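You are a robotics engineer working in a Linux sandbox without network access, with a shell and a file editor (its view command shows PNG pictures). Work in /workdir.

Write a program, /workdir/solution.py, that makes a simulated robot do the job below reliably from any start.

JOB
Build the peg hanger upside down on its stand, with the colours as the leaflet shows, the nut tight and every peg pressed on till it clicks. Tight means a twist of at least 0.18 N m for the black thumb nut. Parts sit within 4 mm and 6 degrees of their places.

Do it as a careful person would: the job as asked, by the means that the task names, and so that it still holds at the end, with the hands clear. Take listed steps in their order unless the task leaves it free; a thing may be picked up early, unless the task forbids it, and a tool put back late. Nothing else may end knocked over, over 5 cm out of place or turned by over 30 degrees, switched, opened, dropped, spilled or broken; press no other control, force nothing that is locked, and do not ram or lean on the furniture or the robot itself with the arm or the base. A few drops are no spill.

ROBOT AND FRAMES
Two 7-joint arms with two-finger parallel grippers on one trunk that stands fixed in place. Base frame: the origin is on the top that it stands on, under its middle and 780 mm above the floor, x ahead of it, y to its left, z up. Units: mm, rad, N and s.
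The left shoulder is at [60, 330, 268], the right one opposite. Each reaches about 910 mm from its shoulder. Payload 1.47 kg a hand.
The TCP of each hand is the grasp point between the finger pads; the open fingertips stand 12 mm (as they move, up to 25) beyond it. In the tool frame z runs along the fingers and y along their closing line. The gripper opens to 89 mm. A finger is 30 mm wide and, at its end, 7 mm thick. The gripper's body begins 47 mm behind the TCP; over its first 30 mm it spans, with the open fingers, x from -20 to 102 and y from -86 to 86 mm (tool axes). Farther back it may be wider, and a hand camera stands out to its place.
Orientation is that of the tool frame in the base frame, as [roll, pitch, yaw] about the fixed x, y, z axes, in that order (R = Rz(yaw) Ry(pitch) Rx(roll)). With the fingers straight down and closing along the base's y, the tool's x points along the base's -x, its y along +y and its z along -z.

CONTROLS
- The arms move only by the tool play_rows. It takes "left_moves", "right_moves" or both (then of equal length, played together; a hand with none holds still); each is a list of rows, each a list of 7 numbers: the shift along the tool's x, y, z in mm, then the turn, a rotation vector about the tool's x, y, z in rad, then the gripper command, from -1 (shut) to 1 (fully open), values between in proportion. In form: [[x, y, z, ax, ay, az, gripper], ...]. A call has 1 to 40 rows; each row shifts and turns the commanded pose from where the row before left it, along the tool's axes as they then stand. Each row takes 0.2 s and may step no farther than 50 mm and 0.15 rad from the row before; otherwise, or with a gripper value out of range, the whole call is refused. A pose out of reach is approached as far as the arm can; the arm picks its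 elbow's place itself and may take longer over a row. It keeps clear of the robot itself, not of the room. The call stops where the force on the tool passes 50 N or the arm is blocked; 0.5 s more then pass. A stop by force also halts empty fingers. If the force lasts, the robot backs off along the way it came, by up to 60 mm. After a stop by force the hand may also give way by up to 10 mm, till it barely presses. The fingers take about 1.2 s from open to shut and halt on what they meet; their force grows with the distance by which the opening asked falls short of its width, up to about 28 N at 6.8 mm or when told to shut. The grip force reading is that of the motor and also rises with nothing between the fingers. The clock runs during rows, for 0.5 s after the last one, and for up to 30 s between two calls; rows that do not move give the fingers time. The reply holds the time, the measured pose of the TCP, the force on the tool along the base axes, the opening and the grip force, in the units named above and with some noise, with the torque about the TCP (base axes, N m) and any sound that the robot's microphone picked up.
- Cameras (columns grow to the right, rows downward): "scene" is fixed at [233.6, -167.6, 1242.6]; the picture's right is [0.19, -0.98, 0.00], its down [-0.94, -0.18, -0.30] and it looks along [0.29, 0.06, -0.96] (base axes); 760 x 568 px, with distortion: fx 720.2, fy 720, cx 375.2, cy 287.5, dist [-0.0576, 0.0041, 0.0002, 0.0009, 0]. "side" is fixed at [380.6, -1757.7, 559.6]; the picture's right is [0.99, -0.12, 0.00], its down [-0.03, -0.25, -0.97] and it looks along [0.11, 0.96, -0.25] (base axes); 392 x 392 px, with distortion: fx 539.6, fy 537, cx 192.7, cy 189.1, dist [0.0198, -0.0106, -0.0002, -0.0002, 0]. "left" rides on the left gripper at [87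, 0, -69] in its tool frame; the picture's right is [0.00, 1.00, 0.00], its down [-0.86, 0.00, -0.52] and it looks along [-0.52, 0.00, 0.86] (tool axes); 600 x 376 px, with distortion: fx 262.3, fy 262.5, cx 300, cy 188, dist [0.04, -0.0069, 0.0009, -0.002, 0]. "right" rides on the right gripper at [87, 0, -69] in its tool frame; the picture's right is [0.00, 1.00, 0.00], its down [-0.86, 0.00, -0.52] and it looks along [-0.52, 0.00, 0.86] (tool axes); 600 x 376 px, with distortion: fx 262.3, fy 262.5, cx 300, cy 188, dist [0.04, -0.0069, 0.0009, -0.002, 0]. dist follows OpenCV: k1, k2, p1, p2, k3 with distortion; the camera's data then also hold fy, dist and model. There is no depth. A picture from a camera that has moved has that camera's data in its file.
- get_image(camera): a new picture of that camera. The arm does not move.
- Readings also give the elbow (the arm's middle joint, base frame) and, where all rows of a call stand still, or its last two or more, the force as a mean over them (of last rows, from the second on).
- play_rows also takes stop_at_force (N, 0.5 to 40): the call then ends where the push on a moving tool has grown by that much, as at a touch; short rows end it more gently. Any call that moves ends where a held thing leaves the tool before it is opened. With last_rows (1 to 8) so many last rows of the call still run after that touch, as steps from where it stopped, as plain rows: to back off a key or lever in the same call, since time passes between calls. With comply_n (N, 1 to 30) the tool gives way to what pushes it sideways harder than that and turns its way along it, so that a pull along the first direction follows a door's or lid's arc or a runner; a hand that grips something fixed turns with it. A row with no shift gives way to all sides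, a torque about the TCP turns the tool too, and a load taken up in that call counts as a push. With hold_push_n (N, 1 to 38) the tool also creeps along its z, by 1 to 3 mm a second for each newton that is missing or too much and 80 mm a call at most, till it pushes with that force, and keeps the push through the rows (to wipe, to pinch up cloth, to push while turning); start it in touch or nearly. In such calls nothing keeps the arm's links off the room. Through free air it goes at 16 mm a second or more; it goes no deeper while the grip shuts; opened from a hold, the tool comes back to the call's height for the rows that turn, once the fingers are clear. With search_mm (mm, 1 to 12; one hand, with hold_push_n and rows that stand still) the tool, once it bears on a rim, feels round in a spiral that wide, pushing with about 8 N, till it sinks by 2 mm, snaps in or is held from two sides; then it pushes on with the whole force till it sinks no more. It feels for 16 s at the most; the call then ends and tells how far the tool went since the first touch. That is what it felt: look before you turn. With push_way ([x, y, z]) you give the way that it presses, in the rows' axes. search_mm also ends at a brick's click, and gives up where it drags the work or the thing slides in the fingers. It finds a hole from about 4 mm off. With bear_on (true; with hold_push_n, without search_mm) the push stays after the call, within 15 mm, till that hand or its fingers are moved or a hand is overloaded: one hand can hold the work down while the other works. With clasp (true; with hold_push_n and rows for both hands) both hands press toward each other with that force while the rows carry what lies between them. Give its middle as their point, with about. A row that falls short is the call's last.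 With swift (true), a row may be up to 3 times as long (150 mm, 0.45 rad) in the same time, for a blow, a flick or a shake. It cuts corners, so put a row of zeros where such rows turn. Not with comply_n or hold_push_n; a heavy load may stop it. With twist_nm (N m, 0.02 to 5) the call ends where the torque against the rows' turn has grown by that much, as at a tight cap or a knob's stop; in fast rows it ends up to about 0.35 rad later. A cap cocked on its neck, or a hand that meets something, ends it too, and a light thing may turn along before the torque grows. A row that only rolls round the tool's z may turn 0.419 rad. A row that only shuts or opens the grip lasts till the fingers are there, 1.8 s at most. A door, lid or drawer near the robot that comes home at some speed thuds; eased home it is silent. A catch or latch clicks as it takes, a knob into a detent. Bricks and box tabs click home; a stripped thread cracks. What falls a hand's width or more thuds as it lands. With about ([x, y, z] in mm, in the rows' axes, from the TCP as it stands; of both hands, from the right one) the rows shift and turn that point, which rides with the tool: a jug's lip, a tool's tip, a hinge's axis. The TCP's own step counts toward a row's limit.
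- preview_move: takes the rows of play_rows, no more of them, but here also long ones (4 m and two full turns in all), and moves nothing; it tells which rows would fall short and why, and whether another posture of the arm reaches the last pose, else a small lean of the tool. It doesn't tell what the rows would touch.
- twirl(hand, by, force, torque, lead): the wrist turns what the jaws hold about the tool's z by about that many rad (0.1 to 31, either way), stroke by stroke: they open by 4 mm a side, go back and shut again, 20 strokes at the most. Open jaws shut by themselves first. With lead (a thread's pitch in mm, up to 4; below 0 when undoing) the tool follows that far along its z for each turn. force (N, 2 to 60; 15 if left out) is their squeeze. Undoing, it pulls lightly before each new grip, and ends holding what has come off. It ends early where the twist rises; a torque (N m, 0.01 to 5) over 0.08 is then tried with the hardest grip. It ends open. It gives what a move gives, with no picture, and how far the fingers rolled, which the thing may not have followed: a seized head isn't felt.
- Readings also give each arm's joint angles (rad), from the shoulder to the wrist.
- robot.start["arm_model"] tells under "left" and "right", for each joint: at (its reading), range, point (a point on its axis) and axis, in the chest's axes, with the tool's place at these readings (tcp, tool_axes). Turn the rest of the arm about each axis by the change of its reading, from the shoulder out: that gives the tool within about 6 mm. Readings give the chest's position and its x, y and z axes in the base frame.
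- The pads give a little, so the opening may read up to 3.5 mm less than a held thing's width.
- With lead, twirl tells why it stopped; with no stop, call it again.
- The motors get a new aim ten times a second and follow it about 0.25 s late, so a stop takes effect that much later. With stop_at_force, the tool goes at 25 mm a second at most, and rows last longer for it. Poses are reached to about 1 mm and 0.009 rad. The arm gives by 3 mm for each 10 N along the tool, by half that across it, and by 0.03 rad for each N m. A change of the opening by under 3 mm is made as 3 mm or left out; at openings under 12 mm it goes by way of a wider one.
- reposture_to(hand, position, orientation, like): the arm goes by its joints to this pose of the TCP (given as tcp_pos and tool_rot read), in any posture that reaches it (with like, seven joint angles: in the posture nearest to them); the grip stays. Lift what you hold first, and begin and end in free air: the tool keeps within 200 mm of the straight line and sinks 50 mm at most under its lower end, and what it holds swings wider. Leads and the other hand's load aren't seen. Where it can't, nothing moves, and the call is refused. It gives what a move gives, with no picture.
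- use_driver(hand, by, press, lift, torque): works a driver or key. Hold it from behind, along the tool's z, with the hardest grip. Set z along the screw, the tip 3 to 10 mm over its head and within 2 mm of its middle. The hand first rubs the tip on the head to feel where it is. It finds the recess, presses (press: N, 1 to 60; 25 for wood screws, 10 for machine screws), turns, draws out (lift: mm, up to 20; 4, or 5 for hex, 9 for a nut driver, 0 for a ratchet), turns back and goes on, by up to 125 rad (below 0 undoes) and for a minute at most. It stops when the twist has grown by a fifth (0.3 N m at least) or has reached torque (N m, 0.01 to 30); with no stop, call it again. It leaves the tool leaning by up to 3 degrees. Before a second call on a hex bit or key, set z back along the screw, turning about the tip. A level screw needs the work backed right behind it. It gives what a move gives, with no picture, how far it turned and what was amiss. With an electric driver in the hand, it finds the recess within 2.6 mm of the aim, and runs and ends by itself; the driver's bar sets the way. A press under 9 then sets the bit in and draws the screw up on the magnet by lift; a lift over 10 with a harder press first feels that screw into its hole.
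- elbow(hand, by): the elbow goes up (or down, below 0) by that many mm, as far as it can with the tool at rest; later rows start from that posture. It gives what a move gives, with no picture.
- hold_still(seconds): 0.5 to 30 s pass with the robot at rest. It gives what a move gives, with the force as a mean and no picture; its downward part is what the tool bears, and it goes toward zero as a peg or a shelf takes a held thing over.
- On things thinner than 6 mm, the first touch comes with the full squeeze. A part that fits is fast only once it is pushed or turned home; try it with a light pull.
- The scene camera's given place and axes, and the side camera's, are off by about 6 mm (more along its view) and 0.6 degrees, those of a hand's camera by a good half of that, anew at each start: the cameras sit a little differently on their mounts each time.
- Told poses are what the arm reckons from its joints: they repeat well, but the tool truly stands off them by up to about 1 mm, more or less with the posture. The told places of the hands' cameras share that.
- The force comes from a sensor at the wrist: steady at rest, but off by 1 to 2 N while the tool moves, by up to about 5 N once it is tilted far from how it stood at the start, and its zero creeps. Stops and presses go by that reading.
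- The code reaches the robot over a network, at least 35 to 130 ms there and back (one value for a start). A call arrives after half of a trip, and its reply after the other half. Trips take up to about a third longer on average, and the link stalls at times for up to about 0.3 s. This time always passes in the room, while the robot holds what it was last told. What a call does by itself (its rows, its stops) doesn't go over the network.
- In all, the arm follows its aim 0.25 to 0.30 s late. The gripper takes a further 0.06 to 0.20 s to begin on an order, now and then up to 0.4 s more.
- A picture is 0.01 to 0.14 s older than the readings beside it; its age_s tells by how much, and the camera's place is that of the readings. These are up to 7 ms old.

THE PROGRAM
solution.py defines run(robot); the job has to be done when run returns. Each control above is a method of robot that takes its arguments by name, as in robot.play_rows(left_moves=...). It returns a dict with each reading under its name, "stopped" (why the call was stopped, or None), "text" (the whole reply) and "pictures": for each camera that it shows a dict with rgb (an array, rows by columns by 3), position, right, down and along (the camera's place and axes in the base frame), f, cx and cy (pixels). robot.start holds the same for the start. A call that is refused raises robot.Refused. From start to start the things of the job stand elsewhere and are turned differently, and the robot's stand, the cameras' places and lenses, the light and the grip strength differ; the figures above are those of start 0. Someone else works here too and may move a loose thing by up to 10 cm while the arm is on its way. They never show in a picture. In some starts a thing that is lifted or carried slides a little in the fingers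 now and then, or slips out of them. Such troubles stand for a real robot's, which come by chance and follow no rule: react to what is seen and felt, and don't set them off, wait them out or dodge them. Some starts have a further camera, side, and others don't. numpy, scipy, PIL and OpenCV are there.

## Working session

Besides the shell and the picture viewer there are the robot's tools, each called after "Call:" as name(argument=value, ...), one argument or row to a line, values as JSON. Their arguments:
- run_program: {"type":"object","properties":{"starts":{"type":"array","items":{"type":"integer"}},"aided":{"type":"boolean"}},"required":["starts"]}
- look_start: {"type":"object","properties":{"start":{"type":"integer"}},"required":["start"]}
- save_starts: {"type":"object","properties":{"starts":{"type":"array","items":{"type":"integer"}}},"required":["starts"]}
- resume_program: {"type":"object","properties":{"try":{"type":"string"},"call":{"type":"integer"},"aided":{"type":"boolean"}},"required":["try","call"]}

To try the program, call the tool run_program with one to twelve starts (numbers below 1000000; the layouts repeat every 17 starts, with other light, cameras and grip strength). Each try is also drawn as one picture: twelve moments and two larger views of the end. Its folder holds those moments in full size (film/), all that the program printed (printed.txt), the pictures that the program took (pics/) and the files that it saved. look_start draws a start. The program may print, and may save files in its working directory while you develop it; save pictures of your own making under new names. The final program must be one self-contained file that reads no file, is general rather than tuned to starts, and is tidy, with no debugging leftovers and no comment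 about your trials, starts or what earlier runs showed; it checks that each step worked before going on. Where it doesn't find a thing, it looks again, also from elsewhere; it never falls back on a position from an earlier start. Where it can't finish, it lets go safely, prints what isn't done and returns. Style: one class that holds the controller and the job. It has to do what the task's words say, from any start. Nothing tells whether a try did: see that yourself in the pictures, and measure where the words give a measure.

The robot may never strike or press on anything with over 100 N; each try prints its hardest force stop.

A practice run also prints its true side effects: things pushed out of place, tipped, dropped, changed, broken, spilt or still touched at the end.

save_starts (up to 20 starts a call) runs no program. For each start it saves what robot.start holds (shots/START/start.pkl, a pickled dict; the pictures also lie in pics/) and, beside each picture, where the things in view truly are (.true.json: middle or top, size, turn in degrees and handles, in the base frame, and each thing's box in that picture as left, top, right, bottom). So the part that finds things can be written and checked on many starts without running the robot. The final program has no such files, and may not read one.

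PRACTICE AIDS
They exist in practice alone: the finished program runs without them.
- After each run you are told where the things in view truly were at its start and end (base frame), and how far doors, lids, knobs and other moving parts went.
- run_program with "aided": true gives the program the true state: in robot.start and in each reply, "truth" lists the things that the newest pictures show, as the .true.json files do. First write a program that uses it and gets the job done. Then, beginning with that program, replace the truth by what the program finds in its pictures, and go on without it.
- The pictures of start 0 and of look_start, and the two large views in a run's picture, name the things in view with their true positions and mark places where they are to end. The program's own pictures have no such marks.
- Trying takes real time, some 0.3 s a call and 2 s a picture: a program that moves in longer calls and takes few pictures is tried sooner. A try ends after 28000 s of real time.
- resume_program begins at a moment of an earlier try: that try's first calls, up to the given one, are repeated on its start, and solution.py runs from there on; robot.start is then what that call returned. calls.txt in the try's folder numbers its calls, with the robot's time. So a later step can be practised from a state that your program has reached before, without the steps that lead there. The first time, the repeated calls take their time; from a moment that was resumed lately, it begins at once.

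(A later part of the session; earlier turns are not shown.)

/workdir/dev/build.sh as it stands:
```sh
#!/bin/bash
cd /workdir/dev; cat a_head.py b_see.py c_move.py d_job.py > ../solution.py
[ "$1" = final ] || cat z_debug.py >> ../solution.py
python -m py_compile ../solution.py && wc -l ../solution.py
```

```bash
cd /workdir; ls; ls dev; wc -l dev/*.py; cat build.sh; cat dev/a_head.py
```

```text
__pycache__
dev
pics
runs
shots
solution.py
start0
a_head.py
a_head_v1.py
a_head_v2.py
b_see.py
b_see_v1.py
b_see_v2.py
ba.py
base.py
build.sh
c_move.py
c_move_v2.py
cal_all.py
cams4.pkl
colours.pkl
core.py
crops.py
d_job.py
d_job_v2.py
data.py
det.py
draw.py
ed.py
fix.pkl
inhand.py
inpeg.py
kin.py
leaf.py
mk.py
mounts.pkl
o1.txt
o2.txt
off.py
p.sh
p_feel.py
p_hub.py
p_nut.py
plan_test.py
rl.py
sm.py
t1.py
t2.py
t3.py
tr.sh
util.py
v1.py
yaws.py
z_debug.py
   317 dev/a_head.py
   241 dev/a_head_v1.py
   300 dev/a_head_v2.py
   399 dev/b_see.py
   309 dev/b_see_v1.py
   352 dev/b_see_v2.py
    44 dev/ba.py
    53 dev/base.py
   194 dev/c_move.py
   190 dev/c_move_v2.py
    10 dev/cal_all.py
   234 dev/core.py
     9 dev/crops.py
   332 dev/d_job.py
   245 dev/d_job_v2.py
     9 dev/data.py
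    10 dev/det.py
    13 dev/draw.py
     4 dev/ed.py
    19 dev/inhand.py
    14 dev/inpeg.py
    24 dev/kin.py
    13 dev/leaf.py
    17 dev/mk.py
    33 dev/off.py
     9 dev/p_feel.py
    15 dev/p_hub.py
    10 dev/p_nut.py
    19 dev/plan_test.py
    20 dev/rl.py
    30 dev/sm.py
    33 dev/t1.py
    53 dev/t2.py
    66 dev/t3.py
    54 dev/util.py
    12 dev/v1.py
    10 dev/yaws.py
    80 dev/z_debug.py
  3796 total
"""Builds the peg hanger upside down on its stand, with the right hand and its camera.

Poses are 4 x 4 matrices in the base frame; lengths are in mm, angles in rad, forces in N.
Each part is a few convex shapes whose outlines are fitted to the edges in the pictures,
and a few boxes that keep the hand clear of it.
"""
import heapq
import itertools
from types import SimpleNamespace

import cv2
import numpy as np
from scipy.spatial.transform import Rotation

X, Y, Z = np.eye(3)
DEGREE = np.pi / 180
QUARTER = np.pi / 2
inverse, norm = np.linalg.inv, np.linalg.norm


def frame(position=(0, 0, 0), turn=(0, 0, 0)):
    """A pose from a position and a rotation vector."""
    pose = np.eye(4)
    pose[:3, :3] = cv2.Rodrigues(np.array(turn, float))[0]
    pose[:3, 3] = position
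    return pose


def spin(angle):
    return frame(turn=angle * Z)


def shifted(pose, shift):
    return frame(shift) @ pose


def carry(pose, points):
    return np.asarray(points, float) @ pose[:3, :3].T + pose[:3, 3]


def turn_of(pose):
    return Rotation.from_matrix(pose[:3, :3]).as_rotvec()


def apart(first, second):
    return norm(first[:3, 3] - second[:3, 3])


def unit(vectors):
    return vectors / (norm(vectors, axis=-1, keepdims=True) + 1e-12)


def ramp(value, low, high):
    return np.clip((value - low) / (high - low), 0, 1)


def heading(vector):
    return np.arctan2(vector[1], vector[0])


def wrap(angle, period=2 * np.pi):
    return (angle + period / 2) % period - period / 2


def pointing_down(yaw, lean=(0, 0, 0)):
    """A tool with its x toward yaw, leaning by a rotation vector in its own axes."""
    return spin(yaw) @ frame(turn=np.pi * X) @ frame(turn=lean)


def yaw_and_lean(tool):
    lean = -unit(np.cross(Z, -tool[2, :3])) * np.arccos(np.clip(-tool[2, 2], -1, 1))
    return heading((tool @ frame(turn=-lean))[:, 0]), lean


def backed(tool, distance, rise=0.0):
    return shifted(tool @ frame(-distance * Z), rise * Z)


def rows_through(poses, opening, step=45.0, turn_step=0.14):
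    """Rows that lead in straight lines from the first pose through the others."""
    rows = []
    for start, end in zip(poses, poses[1:]):
        change = inverse(start) @ end
        count = int(max(apart(start, end) / step, norm(turn_of(change)) / turn_step)) + 1
        shift, turn = change[:3, 3] / count, turn_of(change) / count
        rows += [[*carry(frame(turn=-k * turn), shift), *turn, 2 * opening / FULL_OPENING - 1] for k in range(count)]
    return np.round(rows, 6).tolist()


def cheapest(options, *extras):
    """The option with the least cost, and that cost; an extra cost is worked out only where it matters."""
    queue = sorted((option.cost, index, 0) for index, option in enumerate(options))
    while queue and queue[0][0] < np.inf:
        cost, index, stage = heapq.heappop(queue)
        if stage == len(extras):
            return options[index], cost
        heapq.heappush(queue, (cost + extras[stage](options[index]), index, stage + 1))
    return None, np.inf


def block(xs, ys, zs, yaw=0.0):
    """The corners of a box."""
    return carry(spin(yaw), list(itertools.product(xs, ys, zs)))


def drum(radius, zs, x=0.0, y=0.0):
    """Points on the rims of an upright cylinder."""
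    angles = np.linspace(0, 2 * np.pi, 48, endpoint=False)
    return np.array([(x + radius * np.cos(a), y + radius * np.sin(a), z) for z in zs for a in angles])


def drum_blocks(radius, zs):
    return [block((-radius, radius), (-0.42 * radius, 0.42 * radius), zs, k * QUARTER / 2) for k in range(4)]


def solids(blocks):
    """Boxes as their centres, unit axes and half sizes."""
    corners = np.reshape(blocks, (-1, 8, 3))
    edges = corners[:, [4, 2, 1]] - corners[:, :1]
    return corners.mean(1), unit(edges), norm(edges, axis=2) / 2


def gap(first, second):
    """A lower bound of the distance between two sets of boxes, below 0 where they overlap."""
    (centre_a, axes_a, half_a), (centre_b, axes_b, half_b) = solids(first), solids(second)
    near = norm(centre_a[:, None] - centre_b, axis=2) - norm(half_a, axis=1)[:, None] - norm(half_b, axis=1)
    a, b = np.nonzero(near < 50)
    crossed = np.cross(axes_a[a, :, None], axes_b[b, None]).reshape(-1, 9, 3)
    ways = np.concatenate([axes_a[a], axes_b[b], unit(crossed + 1e-6 * axes_a[a, :1])], axis=1)
    spans = np.concatenate([axes_a[a] * half_a[a, :, None], axes_b[b] * half_b[b, :, None]], axis=1)
    between = abs(ways @ (centre_b[b] - centre_a[a])[..., None])[..., 0]
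    return (between - abs(ways @ spans.transpose(0, 2, 1)).sum(2)).max(1).min(initial=50.0)


def hidden(eye, points, blocks, margin=1.5):
    """Which points lie behind one of the boxes, seen from the eye."""
    result, rays = np.zeros(len(points), bool), (points - eye).T
    for centre, axes, half in zip(*solids(blocks)):
        start, way = (axes @ (eye - centre))[:, None], axes @ rays + 1e-9
        first, second = ((side * (half[:, None] + margin) - start) / way for side in (-1, 1))
        enter, leave = np.minimum(first, second).max(0), np.maximum(first, second).min(0)
        result |= (enter < leave) & (enter < 1) & (leave > 0)
    return result


def fingertip(opening):
    """How far the fingers stand beyond the TCP."""
    return np.interp(opening, (0, 14, 26, 40, 60, 66, 89), (24.3, 25.2, 25.0, 24.2, 21.2, 19.5, 12.2))


def finger_blocks(opening, tip=None):
    tip, inner = tip or fingertip(opening), opening / 2
    knuckle = np.interp(opening, (0, 26, 40, 66, 89), (50, 61, 67, 76, 83))
    back = np.interp(opening, (0, 26, 40, 66, 89), (38, 43, 48, 56, 66))
    root = fingertip(opening)
    return [block(xs, (side * inner, side * outer), zs) for side in (-1, 1) for xs, outer, zs in (
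        ((-15, 15), inner + 7, (root - 11, tip)),
        ((-15, 15), inner + 13, (root - 38, tip - 11)),
        ((-15, 15), inner + 18, (-80, tip - 36)),
        ((-9, 9), (inner + 22 + knuckle) / 2, (-80, root - 48)),
        ((-9, 9), knuckle, (-120, 12 - back)))]


def greyness(red, blue, far, near):
    return ramp(np.hypot(red + 0.17, blue - 0.33), far, near)


def share_of_peak(values):
    return values / (values.max(1, keepdims=True) + 0.03)


# How much a pixel belongs to a colour, from its log ratios red/green and blue/green and its
# log brightness, each taken against the board's wood. The last three compare along a line.
COLOURS = {
    'wood': lambda r, b, v: ramp(np.hypot(r, 0.7 * b), 0.16, 0.07),
    'green': lambda r, b, v: ramp(-r - 0.7 * np.maximum(b, 0), 0.1, 0.5),
    'yellow': lambda r, b, v: ramp(-b, 0.1, 0.5),
    'blue': lambda r, b, v: ramp(b, 0.42, 0.65),
    'red': lambda r, b, v: ramp(r, 0.4, 0.7),
    'brown': lambda r, b, v: ramp(4 * r - 0.6 * v, 0.1, 1.0),
    'pale': lambda r, b, v: ramp(v + np.minimum(r, 0), -0.4, 0.3),
    'paper': lambda r, b, v: ramp(np.hypot(r + 0.12, b - 0.23), 0.2, 0.07) * ramp(v, -0.6, -0.2),
    'grey': lambda r, b, v: greyness(r, b, 0.34, 0.06),
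    'plain grey': lambda r, b, v: greyness(r, b, 0.18, 0.07) * ramp(v, -0.9, -0.55),
    'black': lambda r, b, v: np.maximum(greyness(r, b, 0.2, 0.04), ramp(v, -0.8, -1.4)),
    'lit grey': lambda r, b, v: share_of_peak(greyness(r, b, 0.34, 0.06) * np.exp(v)),
    'light': lambda r, b, v: ramp(v - v.max(1, keepdims=True), -0.5, 0),
    'dark': lambda r, b, v: ramp(v - v.min(1, keepdims=True), 0.7, 0),
}

# The hand's body, its rear box, the camera with its strut, and the wrist, in the tool frame.
HAND = [block((-23, 31), (-51, 51), (-150, -45)), block((-58, 0), (-21, 21), (-150, -80)),
        block((72, 110), (-14, 14), (-150, -62)), block((0, 80), (-14, 14), (-150, -88)),
        block((-45, 45), (-45, 45), (-300, -120))]
# The arm's span to its wrist; the wrist lies this far behind the TCP and this far aside.
ARM_SPAN, WRIST_BEHIND, WRIST_ASIDE = 632, 247, 76
FULL_OPENING, HOVER, SEATED, PRESS_LIMIT = 89, 65, 2.6, 39
# The twist, in N m, that the nut is run down with, and the twist that it then has to bear.
NUT_TORQUE, PROOF_TORQUE = 0.25, 0.22
# Where a part is tried on its seat, one try after the other.
NUDGES = [(0, 0), (0, 0.8), (0, -0.8), (1.2, 0), (-1.2, 0), (0, 1.7), (0, -1.7), (2.4, 0), (-2.4, 0)]
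PITCHES = np.radians([0, 10, -10, 20, -20, 28, -30, 34, 40, 46, 55])
# How much wider than the part the fingers open, how much higher they stay, and what that costs.
FINGER_SETTINGS = ((14, 0, 0), (7, 0, 8), (7, 3, 16), (7, 5, 24))

# The stand's frame lies in the middle of the hub's plate, with its x along the board.
STAND_HEIGHT, BOARD_THICKNESS = 80, 9
BOARD_X, BOARD_Y = (-370, 370), (-180, 140)
STAND = [block((-40, 40), (-40, 40), (-STAND_HEIGHT, -8))] + [
    block((108, 128), (-14, 14), (-STAND_HEIGHT, 0), (k + 0.5) * QUARTER) for k in range(4)]
STAND_OUTLINES = [(shape, 'brown') for shape in STAND] + [
    (drum(2.4, (-5, -2), 35.8 * np.cos(a), 35.8 * np.sin(a)), 'pale')
    for a in np.radians([22.5, -22.5, 90, -90, 157.5, -157.5])]

GROUND = [block(BOARD_X, BOARD_Y, (-30, 0)), block((-900, 900), (-900, 900), (-60, -BOARD_THICKNESS))]

# Camera places over the board: x, y, height, and the tool's yaw and pitch in degrees.
HIGH_VIEWS = [(-200, -40, 320, 0, 10), (-40, -60, 320, 0, 10), (200, -20, 300, 0, 25), (-110, 20, 310, 90, 15),
              (60, -90, 310, -90, 15), (-330, -60, 320, -150, 0)]
HUB_VIEWS = [(-70, -20, 205, -150, 0), (0, -70, 205, -90, 0), (10, -50, 205, 0, 0), (-30, 0, 240, 0, 30),
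             (-10, 70, 205, 90, 0)]
SEARCH_VIEWS = [(-280, -100, 260, 0, 20), (-270, 50, 260, 0, 20), (0, -140, 260, 0, 25), (0, 70, 290, 0, 25),
                (270, -100, 250, 0, 35), (250, 60, 250, 0, 35), (-400, -60, 260, -90, 10), (-170, -190, 260, -90, 10)]

# The hub's frame has its x toward a pin. Heights are those of a part's underside over the plate.
PIN_RADIUS, ARM_HOLE, ARM_STUDS, HUB_PLAY = 21, -59, (-5, 53), 2.1 * DEGREE
DISC_HEIGHT, NUT_HEIGHT, THREAD_START, STEM_HEIGHT, STUD_HEIGHT, THREAD_PITCH = 12, 20, 28, 35, 8, 1.25
ARM_SEATS = [spin(k * QUARTER) @ frame((PIN_RADIUS - ARM_HOLE) * X) for k in range(4)]
HUB = drum_blocks(32, (-8, 5)) + [block((-4, 4), (-4, 4), (0, STEM_HEIGHT + STUD_HEIGHT))]
HUB_RIM = [(drum(32, (-8, 0)), 'green')]
HUB_OUTLINES = HUB_RIM + [(block((18.5, 29.8), (8 * side, 10 * side), (4.2, 4.21), k * QUARTER), 'light')
                          for k in range(4) for side in (-1, 1)]

# The leaflet's frame lies in the middle of its foot, with its y up the sheet.
LEAFLET_WIDTH, LEAFLET_LENGTH, LEAFLET_SLOPE = 420, 297, 58.4 * DEGREE
SHEET = block((-LEAFLET_WIDTH / 2, LEAFLET_WIDTH / 2), (0, LEAFLET_LENGTH), (-3, 0))
LEAFLET_PROP = carry(frame(turn=-LEAFLET_SLOPE * X), block((-210, 210), (165, 260), (0, 260)))

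PEG_COLOURS = ('red', 'yellow', 'blue')
PEG_SHAPE = np.vstack([drum(5.3, (0,))] + [block((-half, half), (-6, 6), (z,))
                                           for half, z in ((7.5, 12), (6.5, 50), (3, 60))])
DIAMETERS = [spin(k * 15 * DEGREE)[:3, 0] for k in range(12)]
UPRIGHT = [np.eye(4)]


def tipped(angle, directions):
    return [spin(2 * np.pi * k / directions) @ frame(turn=angle * DEGREE * Y) for k in range(directions)]


# A part's frame lies in the middle of its underside. Entry is how high over its seat it may first touch.
# A look is the heights where its colour is looked for, a footprint of half length, half width and corner
# radius, and the attitudes that it may have there. A handle is a point, the closing line, the width
# there, how far the pads may reach beyond the point, and a cost.
PARTS = {
    'arm': SimpleNamespace(
        height=12, entry=9, colour='plain grey', turning=(0.1, 0.2, 0.1),
        looks=[((10,), (67.5, 7, 0), UPRIGHT),
               ((10,), (67.5, 7, 0), [frame(turn=roll * DEGREE * X) for roll in (30, -30, 90, -90)])],
        handles=[((x, 0, 6), Y, 14, 9, abs(x + 15) / 2) for x in (-50, -38, -26, -15, -4, 8, 20, 35, 50)]
        + [((ARM_STUDS[0], 0, 17), line, 4.5, 3.5, 90) for line in DIAMETERS],
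        blocks=[block((-67.5, 67.5), (-7, 7), (0, 12))]
        + [block((x - 2.3, x + 2.3), (-2.3, 2.3), (12, 20)) for x in ARM_STUDS],
        rough=[(block((-67.5, 67.5), (-7, 7), (0, 12)), 'grey')],
        fine=[(block((-67.05, 67.05), (-6.55, 6.55), (12, 12.01)), 'lit grey'), (drum(3, (12,), ARM_HOLE), 'dark')]
        + [(drum(2.2, (12, 18), x), 'dark') for x in ARM_STUDS]),
    'disc': SimpleNamespace(
        height=8, entry=STEM_HEIGHT + STUD_HEIGHT - DISC_HEIGHT, colour='green', turning=(0.2, 0.2, 0),
        looks=[((6,), (28, 28, 28), UPRIGHT), ((12,), (26, 26, 26), tipped(25, 4))],
        handles=[(4 * Z, line, 55, 9, 0) for line in DIAMETERS], blocks=drum_blocks(28, (0, 8)),
        rough=[(drum(27.8, (0, 8)), 'green')], fine=[(drum(27.8, (0, 8)), 'green'), (drum(5.2, (8,)), None)]),
    'nut': SimpleNamespace(
        height=13, entry=STEM_HEIGHT + STUD_HEIGHT - THREAD_START, colour='black', turning=(0.2, 0.2, 0),
        looks=[((8,), (14, 14, 14), UPRIGHT), ((14,), (12, 12, 12), tipped(40, 6) + tipped(90, 6))],
        handles=[(6.5 * Z, line, 28, 14, 0) for line in DIAMETERS], blocks=drum_blocks(14, (0, 13)),
        rough=[(drum(14, (0, 13)), 'black')], fine=[(drum(14, (0, 13)), 'black'), (drum(4.2, (13,)), 'dark')]),
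    **{colour: SimpleNamespace(
        height=60, entry=STUD_HEIGHT, colour=colour, turning=(0.2, 0.2, 0.3),
        looks=[((12, 30, 48), (7, 7, 7), UPRIGHT),
               ((8,), (30, 7, 4), [lying @ spin(roll) for lying in tipped(90, 2) for roll in (0, QUARTER)])],
        handles=[(46 * Z, Y, 12, 46, 0), (42 * Z, X, 14, 42, 60)], blocks=[block((-7.5, 7.5), (-6.5, 6.5), (0, 60))],
        rough=[(PEG_SHAPE, colour)], fine=[(PEG_SHAPE, colour)]) for colour in PEG_COLOURS},
}


class PegHangerBuilder:
    def __init__(self, robot):
        self.robot, self.reading = robot, robot.start
        self.aim, self.opening = self.tool, self.width
        self.shoulder = np.add(robot.start['arm_model']['right']['point'][0], robot.start['chest position'])
        self.camera_in_tool = inverse(self.tool) @ self.told_pose(robot.start['pictures']['right'])
        self.mount_error = np.eye(4)
        self.wood = {}
        self.stand = self.hub = self.leaflet = self.held = None
        self.loose, self.built, self.failed_grasps = [], [], []
        self.needed = {'arm': len(ARM_SEATS), 'disc': 1, 'nut': 1}
        self.tight, self.heard = False, ''

    def pose_of(self, hand):
        turn = Rotation.from_euler('xyz', self.reading[f'{hand}_tool_rot']).as_rotvec()
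        return frame(self.reading[f'{hand}_tcp_pos'], turn)

    @property
    def tool(self):
        return self.pose_of('right')

    @property
    def width(self):
        return self.reading['right_grip_width']

    @property
    def force(self):
        return np.array(self.reading['right_ft_force'], float)

    @property
    def board(self):
        return self.stand @ frame(-STAND_HEIGHT * Z)
cat: build.sh: No such file or directory
```

```bash
cd /workdir; cat dev/b_see.py
```

```text
    # Pictures

    @staticmethod
    def told_pose(picture):
        pose = frame(picture['position'])
        left, _, right = np.linalg.svd(np.array([picture[axis] for axis in ('right', 'down', 'along')]).T)
        pose[:3, :3] = left @ right
        return pose

    def take_view(self, camera='right'):
        """A new picture, with its colours measured against the board's wood."""
        picture = self.robot.get_image(camera=camera)['pictures'][camera]
        rgb = np.asarray(picture['rgb'], np.float32)
        red, green, blue = cv2.split(np.log(cv2.GaussianBlur(rgb, (0, 0), 0.7) + 8))
        tone = cv2.merge([red - green, blue - green, green])
        if camera not in self.wood:
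            wood, pixels = np.float32([0.16, -0.3, 5.0]), tone[::4, ::4].reshape(-1, 3)
            for radius in (0.15, 0.1, 0.06, 0.06):
                near = (norm(pixels[:, :2] - wood[:2], axis=1) < radius) & (pixels[:, 2] > 4.3)
                wood = np.median(pixels[near], axis=0) if near.any() else wood
            self.wood[camera] = wood
        pose, riding = self.told_pose(picture), camera == 'right'
        tool = pose @ inverse(self.camera_in_tool)
        return SimpleNamespace(
            pose=pose, riding=riding, tool=tool, rgb=rgb, tone=tone - self.wood[camera],
            focus=np.array([picture['f'], picture.get('fy', picture['f'])]),
            centre=np.array([picture['cx'], picture['cy']]), lens=picture.get('dist', (0, 0, 0, 0)),
            fingers=list(carry(tool, finger_blocks(self.width))) if riding else [])

    def camera(self, view, mount_error=None):
        if not view.riding:
            return view.pose
        return view.pose @ (self.mount_error if mount_error is None else mount_error)

    def project(self, view, points, mount_error=None):
        camera = self.camera(view, mount_error)
        local = (points - camera[:3, 3]) @ camera[:3, :3]
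        x, y = np.moveaxis(local[..., :2] / np.maximum(local[..., 2:], 1.0), -1, 0)
        k1, k2, p1, p2 = view.lens[:4]
        square = np.minimum(x * x + y * y, 3.0)
        gain = 1 + k1 * square + k2 * square ** 2 + 2 * p1 * y + 2 * p2 * x
        return np.stack([x * gain + p2 * square, y * gain + p1 * square], -1) * view.focus + view.centre

    @staticmethod
    def sample(image, pixels):
        columns, rows = np.moveaxis(np.clip(pixels, -10, 5000).astype(np.float32), -1, 0)
        return cv2.remap(image, columns, rows, cv2.INTER_LINEAR, borderMode=cv2.BORDER_REPLICATE)

    def in_sight(self, view, points, blocks=()):
        pixels = self.project(view, points)
        seen = ((pixels > 4) & (pixels < np.array(view.rgb.shape[1::-1]) - 5)).all(1)
        seen[seen] = ~hidden(self.camera(view)[:3, 3], points[seen], view.fingers + list(blocks))
        return seen

    def paint(self, views, points, colour, blocks=()):
        """How much each point of a grid shows the colour, and whether any view sees it."""
        total, weights = np.zeros((2,) + points.shape[:2], np.float32)
        for view in views:
            seen = self.in_sight(view, points.reshape(-1, 3), blocks).reshape(points.shape[:2])
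            weight = seen * (300 / norm(points - view.pose[:3, 3], axis=2)) ** 3
            total += weight * COLOURS[colour](*cv2.split(self.sample(view.tone, self.project(view, points))))
            weights += weight
        return total / (weights + 1e-9), weights > 0

    def search(self, views, plane, xs, ys, colour, footprint, heights=(0,), yaws=(0,), blocks=(), step=2.0):
        """Places on a plane where the colour fills the footprint but not its surroundings, best first."""
        x, y = np.meshgrid(np.arange(*xs, step), np.arange(*ys, step))
        layers = [self.paint(views, carry(plane, np.dstack([x, y, np.full_like(x, z)])), colour, blocks)
                  for z in heights]
        seen = np.any([layer[1] for layer in layers], axis=0).astype(np.float32)
        shown = np.min([np.where(layer[1], layer[0], 1) for layer in layers], axis=0) * seen
        length, width, radius = footprint
        span = np.arange(-((length + 6 * step) // step), (length + 6 * step) // step + 1) * step
        offsets = np.dstack(np.meshgrid(span, span))
        scores = []
        for yaw in yaws:
            beyond = abs(offsets @ spin(yaw)[:2, :2]) - (length - radius, width - radius)
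            distance = norm(np.maximum(beyond, 0), axis=2) + np.minimum(beyond.max(2), 0) - radius
            (inside, inside_seen), (around, around_seen) = (
                [cv2.filter2D(image, -1, np.float32(mask / mask.sum()), borderType=cv2.BORDER_CONSTANT)
                 for image in (shown, seen)]
                for mask in (distance < -step / 2, (distance > 2 * step) & (distance < 5 * step)))
            scores.append(inside / np.maximum(inside_seen, 0.7) - around / np.maximum(around_seen, 0.3))
        best, yaw_index = np.max(scores, axis=0), np.argmax(scores, axis=0)
        places = []
        while len(places) < 12 and best.max() > 0.25:
            at = np.unravel_index(best.argmax(), best.shape)
            place = frame((x[at], y[at], 0), yaws[yaw_index[at]] * Z)
            places.append(plane @ place)
            local = abs(carry(inverse(place), np.dstack([x, y, 0 * x])))
            best[(local[..., 0] < length + 8) & (local[..., 1] < width + 5)] = 0
        return places

    def outline(self, view, pose, shape, blocks):
        """The points in sight on a convex shape's outline, with their pixels and outward normals."""
        local = carry(inverse(self.camera(view)) @ pose, shape)
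        if local[:, 2].min() < 15:
            return None
        flat = np.float32(local[:, :2] / local[:, 2:] * view.focus)
        ring = cv2.convexHull(flat, returnPoints=False)[:, 0]
        ring = np.append(ring, ring[0])
        along = np.append(0, np.cumsum(norm(np.diff(flat[ring], axis=0), axis=1)))
        stops = np.linspace(0, along[-1], int(np.clip(along[-1] / 3, 10, 160)), endpoint=False)
        before, points, after = (
            np.stack([np.interp((stops + shift) % along[-1], along, axis) for axis in shape[ring].T], 1)
            for shift in (-1.5, 0, 1.5))
        first, pixels, last = (self.project(view, carry(pose, row)) for row in (before, points, after))
        keep = (unit(pixels - first) * unit(last - pixels)).sum(1) > 0.75
        keep &= self.in_sight(view, carry(pose, points), blocks)
        return (points[keep], pixels[keep], unit(last - first)[keep, ::-1] * (1, -1)) if keep.any() else None

    def edges(self, view, pixels, normals, colour, reach):
        """Where on each normal the edge of that colour lies, and how clear it is."""
        steps = np.arange(-reach - 3, reach + 3.1, 0.5)
        line = pixels[:, None] + normals[:, None] * steps[:, None]
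        aside = (normals[:, ::-1] * (1, -1))[:, None]
        rgb, tone = (sum(self.sample(image, line + k * aside) for k in (-1, 0, 1)) / 3
                     for image in (view.rgb, view.tone))
        logs = np.log(rgb + 12)
        score = ramp(norm(logs[:, 4:-8] - logs[:, 8:-4], axis=2), 0.02, 0.8) ** 0.7
        if colour:
            share = COLOURS[colour](*cv2.split(tone))
            inner, outer = (share[:, :-12] + share[:, 3:-9]) / 2, (share[:, 9:-3] + share[:, 12:]) / 2
            score = 0.7 * (inner - outer) + 0.4 * score * inner * (inner > outer)
        best = (score * (1 - 0.4 * (steps[6:-6] / reach) ** 2)).argmax(1)
        rows = np.arange(len(best))
        light = (rgb[rows[:, None], best[:, None] + np.arange(2, 11)] / 100) ** 2
        slope = np.einsum('nkc,nc->nk', np.diff(light, axis=1), light[:, -1] - light[:, 0])
        slope = np.maximum(slope - 0.4 * slope.max(1, keepdims=True), 0) + 1e-9
        offsets = steps[best + 6] + slope @ np.arange(-1.75, 2, 0.5) / slope.sum(1)
        return pixels + normals * offsets[:, None], ramp(score[rows, best], 0.12, 0.4)

    def align(self, views, outlines, pose, spread, reaches=(8, 5, 3, 2), blocks=(), calibrate=False):
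        """Move a body until its outlines lie on the edges in the views.

        spread is how far each of its shifts and turns may be off, reaches how many pixels each round
        looks for edges. With calibrate, the error of the hand camera's mount is fitted as well.
        The result tells which share of the outlines was confirmed, in all and shape by shape.
        """
        edge_blur, mount_spread = 0.4, (6, 6, 6, 0.012, 0.012, 0.012) if calibrate else ()
        spread = np.concatenate([spread, mount_spread, [edge_blur]])
        state, fit = np.zeros(len(spread)), SimpleNamespace(pose=pose, support=0.0, count=0, shares={})

        def poses(values):
            values = values * spread
            return pose @ frame(values[:3], values[3:6]), (
                frame(values[6:9], values[9:12]) if calibrate else self.mount_error)

        def misses(values):
            body, mount_error = poses(values)
            return edge_blur * values[-1] + np.concatenate([
                ((self.project(view, carry(body, points), mount_error) - found) * normals).sum(1)
                for view, points, found, normals in matches])

        for reach in reaches:
            matches, clarity, owners = [], [], []
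            for view, (index, (shape, colour)) in itertools.product(views, enumerate(outlines)):
                line = self.outline(view, fit.pose, shape, blocks)
                if line:
                    points, pixels, normals = line
                    found, clear = self.edges(view, pixels, normals, colour, reach)
                    matches.append((view, points, found, normals))
                    clarity += list(clear)
                    owners += [index] * len(clear)
            if not matches:
                break
            miss, clarity, change = misses(state), np.array(clarity), np.zeros(len(state))
            slopes = np.stack([misses(state + 1e-3 * step) - miss for step in np.eye(len(state))], 1) * 1e3
            for scale in np.geomspace(reach, max(0.2 * reach, 0.8), 6):
                weighted = slopes.T * 0.3 * clarity / (1 + ((miss + slopes @ change) / scale) ** 2) ** 2
                change = -np.linalg.solve(weighted @ slopes + np.eye(len(state)), weighted @ miss + state)
            state += change
            fit.pose, self.mount_error = poses(state)
            good = (abs(miss + slopes @ change) < 1.3) & (clarity > 0.3)
            fit.support, fit.count = good.mean(), good.sum()
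            fit.shares = {index: good[np.equal(owners, index)].mean() for index in set(owners)}
        return fit

    # Finding things

    def fixed_blocks(self):
        """The stand, the leaflet and what is built so far."""
        blocks = list(carry(self.stand, STAND)) + list(carry(self.hub, HUB))
        if self.leaflet is not None:
            blocks += list(carry(self.leaflet, [SHEET, LEAFLET_PROP]))
        return blocks + self.blocks_of(self.built)

    @staticmethod
    def blocks_of(parts):
        return [corners for part in parts for corners in carry(part.pose, PARTS[part.name].blocks)]

    def load_blocks(self):
        return list(carry(self.tool @ self.held.grip, PARTS[self.held.name].blocks)) if self.held else []

    def guess_stands(self, views):
        """Green discs of the hub's size with a wooden board round them, best first."""
        plate_level = frame((STAND_HEIGHT + BOARD_THICKNESS) * Z)
        x, y = np.meshgrid(np.arange(BOARD_X[0] - 35, BOARD_X[1] + 36, 10.0),
                           np.arange(BOARD_Y[0] - 35, BOARD_Y[1] + 36, 10.0))
        on_board = (x > BOARD_X[0]) & (x < BOARD_X[1]) & (y > BOARD_Y[0]) & (y < BOARD_Y[1])
        grid, guesses = np.dstack([x, y, np.full_like(x, -STAND_HEIGHT)]), []

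        def board_score(pose):
            wood = self.paint(views, carry(pose, grid), 'wood')[0]
            return wood[on_board].mean() - wood[~on_board].mean()

        for place in self.search(views, plate_level, (100, 900), (-700, 700), 'green', (32, 32, 32), step=3.0)[:6]:
            for step, count in ((6 * DEGREE, 30), (DEGREE, 4)):
                place = max((place @ spin(k * step) for k in range(-count, count + 1)), key=board_score)
            guesses.append(place)
        return [place for place in sorted(guesses, key=board_score, reverse=True) if board_score(place) > 0.2]

    def calibrate(self, views):
        """Fit the stand's place and the camera's mount together; True if the stand is confirmed."""
        rim = self.align(views, HUB_RIM, self.stand, (20, 20, 1, 0, 0, 0), (30, 15, 8, 3), calibrate=True)
        fit = self.align(views, STAND_OUTLINES, rim.pose, (20, 20, 2, 0, 0, 0.1), (14, 8, 5, 3, 2), calibrate=True)
        self.stand, self.hub = fit.pose, fit.pose @ frame(0.5 * Z, QUARTER / 2 * Z)
        return fit.support > 0.55 and self.measure_hub(views)

    def measure_hub(self, views, blocks=()):
        """The hub has some play in its stand, so it is measured anew by its rim and ribs."""
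        blocks = self.blocks_of(self.built) + list(blocks)
        rim = self.align(views, HUB_RIM, self.hub, (1.5, 1.5, 0, 0, 0, 0), (5, 3), blocks)
        fit = self.align(views, HUB_OUTLINES, rim.pose, (1, 1, 0, 0, 0, 0.03), (3, 2, 2), blocks)
        if fit.support < 0.5 or fit.count < 8:
            return False
        self.hub = fit.pose
        return True

    def find_leaflet(self, views):
        """Its foot is where paper meets the board; the sheet's outline gives the rest."""
        blocks, half = list(carry(self.stand, STAND)), LEAFLET_WIDTH / 2
        fits = []
        for place in self.search(views, self.board, (-450, 450), (20, 260), 'paper', (half, 30, 0),
                                 yaws=np.radians(np.arange(-20, 21, 2)), blocks=blocks, step=4.0)[:4]:
            guess = place @ frame(-30 * Y, LEAFLET_SLOPE * X)
            fits.append(self.align(views, [(SHEET, 'paper')], guess, (20, 10, 10, 0.05, 0.02, 0.05),
                                   (25, 15, 8, 4, 3), blocks))
        best = max(fits, key=lambda fit: fit.count, default=None)
        if best and best.support > 0.4:
            self.leaflet = best.pose
        return self.leaflet is not None

    def read_leaflet(self, views):
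        """The peg colours from the middle outward, by their spread in the picture of the finished hanger."""
        x, y = np.meshgrid(np.arange(-66, 66, 0.7), np.arange(12, 98, 0.7))
        points, blocks = carry(self.leaflet, np.dstack([x, y, 0 * x])), list(carry(self.stand, STAND))
        hues, votes = {'red': 0, 'yellow': -62, 'blue': 118}, []
        for view in views:
            seen = self.in_sight(view, points.reshape(-1, 3), blocks).reshape(x.shape)
            if seen.mean() < 0.7:
                continue
            tone = self.sample(view.tone, self.project(view, points))
            red, blue, _ = cv2.split(tone - np.median(tone[seen], axis=0))
            inked = seen & (np.hypot(red, blue) > 0.22)
            spreads = {}
            for colour, hue in hues.items():
                match = inked & (abs(wrap(np.arctan2(blue, red) - hue * DEGREE)) < 22 * DEGREE)
                match = cv2.erode(np.uint8(match), np.ones((3, 3))) > 0
                if match.sum() > 10:
                    spreads[colour] = np.ptp(np.percentile(x[match], (3, 97)))
            if len(spreads) == len(hues) and np.diff(sorted(spreads.values())).min() > 15:
                votes.append(tuple(sorted(spreads, key=spreads.get)))
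        return max(votes, key=votes.count, default=None)

    def on_board(self, pose):
        x, y, _ = carry(inverse(self.board), pose[:3, 3])
        return BOARD_X[0] < x < BOARD_X[1] and BOARD_Y[0] < y < BOARD_Y[1]

    def rested(self, name, attitude, middle):
        """The part in that attitude with its middle over that point, resting on the board or the table."""
        outline = carry(attitude, PARTS[name].rough[0][0])
        ground = self.board[2, 3] - (0 if self.on_board(frame(middle)) else BOARD_THICKNESS)
        return shifted(attitude, (*(middle - outline.mean(0))[:2], ground - outline[:, 2].min()))

    def examine(self, name, guess, views, blocks):
        """The part near the guess, lying level or propped on an edge; None if it is not there."""
        model = PARTS[name]
        corners, turning = model.rough[0][0], np.array(model.turning)

        def fine_fit(pose, spread):
            fits = [self.align(views, model.fine, pose @ spin(yaw), spread, (5, 4, 3, 2, 2), blocks)
                    for yaw in ((0, np.pi) if name == 'arm' else (0,))]
            for fit in fits:
                fit.score = (fit.support + np.mean(list(fit.shares.values()) or [0])) / 2 * (fit.count > 14)
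            return max(fits, key=lambda fit: fit.score)

        rough = self.align(views, model.rough, guess, (6, 6, 6, *turning), (10, 7, 5, 3), blocks)
        if rough.support < 0.4:
            return None
        up = np.eye(3)[abs(rough.pose[2, :3]).argmax()]
        leaning = rough.pose[:3, :3] @ up * np.sign(rough.pose[2, :3] @ up)
        level = frame(turn=unit(np.cross(leaning, Z)) * np.arccos(min(leaning[2], 1))) @ rough.pose
        level = self.rested(name, level, carry(rough.pose, corners).mean(0))
        fit = fine_fit(level, (*(3 - 2.3 * up), *(turning * up)))
        pose, score = fit.pose, fit.score + 0.06
        if score < 1:
            free = fine_fit(rough.pose, (3, 3, 3, *turning))
            rise = (carry(rough.pose, corners) - carry(level, corners))[:, 2]
            if free.score > score and (rise.max() > 4 or np.ptp(rise) > 6):
                pose, score = free.pose, free.score
        score -= 0 if self.on_board(pose) else 0.2
        return SimpleNamespace(name=name, pose=pose, score=score, views=views) if score > 0.62 else None

    def find(self, name, views, near=None):
        """Note the loose parts of that name that the views show, and forget those that are gone."""
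        model, wanted = PARTS[name], self.unbuilt(name)
        others = [part for part in self.loose if part.name != name]
        blocks = self.fixed_blocks() + self.blocks_of(others)
        xs, ys = np.add(BOARD_X, (-110, 110)), np.add(BOARD_Y, (-50, 110))
        if near is not None:
            xs, ys = (value + np.array([-190, 190]) for value in carry(inverse(self.board), near[:3, 3])[:2])

        def showing(pose):
            close = sorted(views, key=lambda view: apart(view.pose, pose))
            return [view for view in close if self.in_sight(view, carry(pose, [10 * Z]), blocks)[0]][:4]

        found = [part for part in self.loose if part.name == name and not showing(part.pose)]
        for heights, footprint, attitudes in model.looks:
            if sum(part.score > 0.85 for part in found) >= wanted:
                break
            yaws = np.radians(np.arange(0, 180, 4)) if footprint[0] > footprint[1] else (0,)
            places = self.search(views, self.board, xs, ys, model.colour, footprint, heights, yaws, blocks)
            parts = [self.examine(name, self.rested(name, place @ attitude, place[:3, 3]), showing(place), blocks)
                     for place in places[:wanted + 4] for attitude in attitudes]
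            parts, found = sorted(filter(None, found + parts), key=lambda part: -part.score), []
            for part in parts:
                if not found or gap(self.blocks_of([part]), self.blocks_of(found)) > -4:
                    found.append(part)
        self.loose = others + found[:wanted]

    @staticmethod
    def misfit(name, first, second):
        """How far a part's corners lie apart in two poses."""
        corners = PARTS[name].blocks[0]
        return norm(carry(first, corners) - carry(second, corners), axis=1).max()

    def fit_in_hand(self, view, grip, spread, reaches):
        """The held part's fit in the tool frame; it can only shift and turn between the pads."""
        pads = frame(15 * Z)
        in_pads = inverse(pads) @ grip
        outlines = [(carry(in_pads, shape), colour) for shape, colour in PARTS[self.held.name].fine]
        fit = self.align([view], outlines, view.tool @ pads, (spread, 0.5, spread, 0.004, spread / 40, 0.004), reaches)
        fit.pose = inverse(view.tool) @ fit.pose @ in_pads
        return fit

    def measure_grip(self, view):
        """Follow a slide in the fingers. From so close, only the change since the grip can be trusted."""
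        part = self.held
        kept = self.fit_in_hand(view, part.seen_grip, 0.4, (3, 2, 2))
        slid = self.fit_in_hand(view, part.seen_grip, 4, (14, 9, 5, 3, 2))
        if slid.support > kept.support + 0.15 and slid.count > kept.count + 12:
            part.grip, part.seen_grip = slid.pose @ inverse(part.seen_grip) @ part.grip, slid.pose

    def measure_built(self, part, view, spread=(1.5, 1.5, 0.3, 0, 0, 0.02), blocks=()):
        """The fit of a part of the hanger, which may have shifted a little."""
        blocks = list(blocks) + self.blocks_of(other for other in self.built if other is not part)
        blocks += list(carry(self.hub, HUB[-1:]))
        fit = self.align([view], PARTS[part.name].fine, part.pose, spread, (6, 4, 3, 2, 2), blocks)
        if fit.support < 0.5 or fit.count < 15:
            return False
        part.pose = fit.pose
        return True

    def measure_hanger(self, views):
        """Once the nut is tight the hanger is one body, which can turn and shift a little in the stand."""
        arms = self.built_parts('arm')
        outlines = [(carry(inverse(self.hub) @ arm.pose, shape), colour)
                    for arm in arms for shape, colour in PARTS['arm'].fine]
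        blocks = self.blocks_of(part for part in self.built if part.name != 'arm') + self.load_blocks()
        fit = self.align(views, outlines, self.hub, (1.5, 1.5, 0, 0, 0, 0.04), (14, 8, 4, 2), blocks)
        if fit.support < 0.4 or fit.count < 25:
            return False
        self.shift_hanger(fit.pose @ inverse(self.hub))
        return True

    def shift_hanger(self, change):
        self.hub = change @ self.hub
        for part in self.built:
            part.pose = change @ part.pose

    def measure_seat(self, seat, view):
        if self.tight:
            self.measure_hanger([view])
        load = self.load_blocks()
        return self.measure_built(seat.on, view, blocks=load) if seat.on else self.measure_hub([view], load)

    def measure_nut(self, nut):
        return self.measure_built(nut, self.take_view(), (1.5, 1.5, 1, 0, 0, 0))

    def sits(self, part, view):
        """Whether a part that was let go is seen on its seat."""
        place = part.pose = self.place_of(part.seat)
        seen, corners = self.measure_built(part, view, (2, 2, 2, 0.01, 0.03, 0.03)), PARTS[part.name].blocks[0]
        height = abs(carry(part.pose, corners) - carry(place, corners))[:, 2].max()
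        if not seen or height > 3.5 or apart(place, part.pose) > 4:
            return False
        part.pose = place
        return self.measure_built(part, view, (2, 2, 0.3, 0, 0, 0.03))
```

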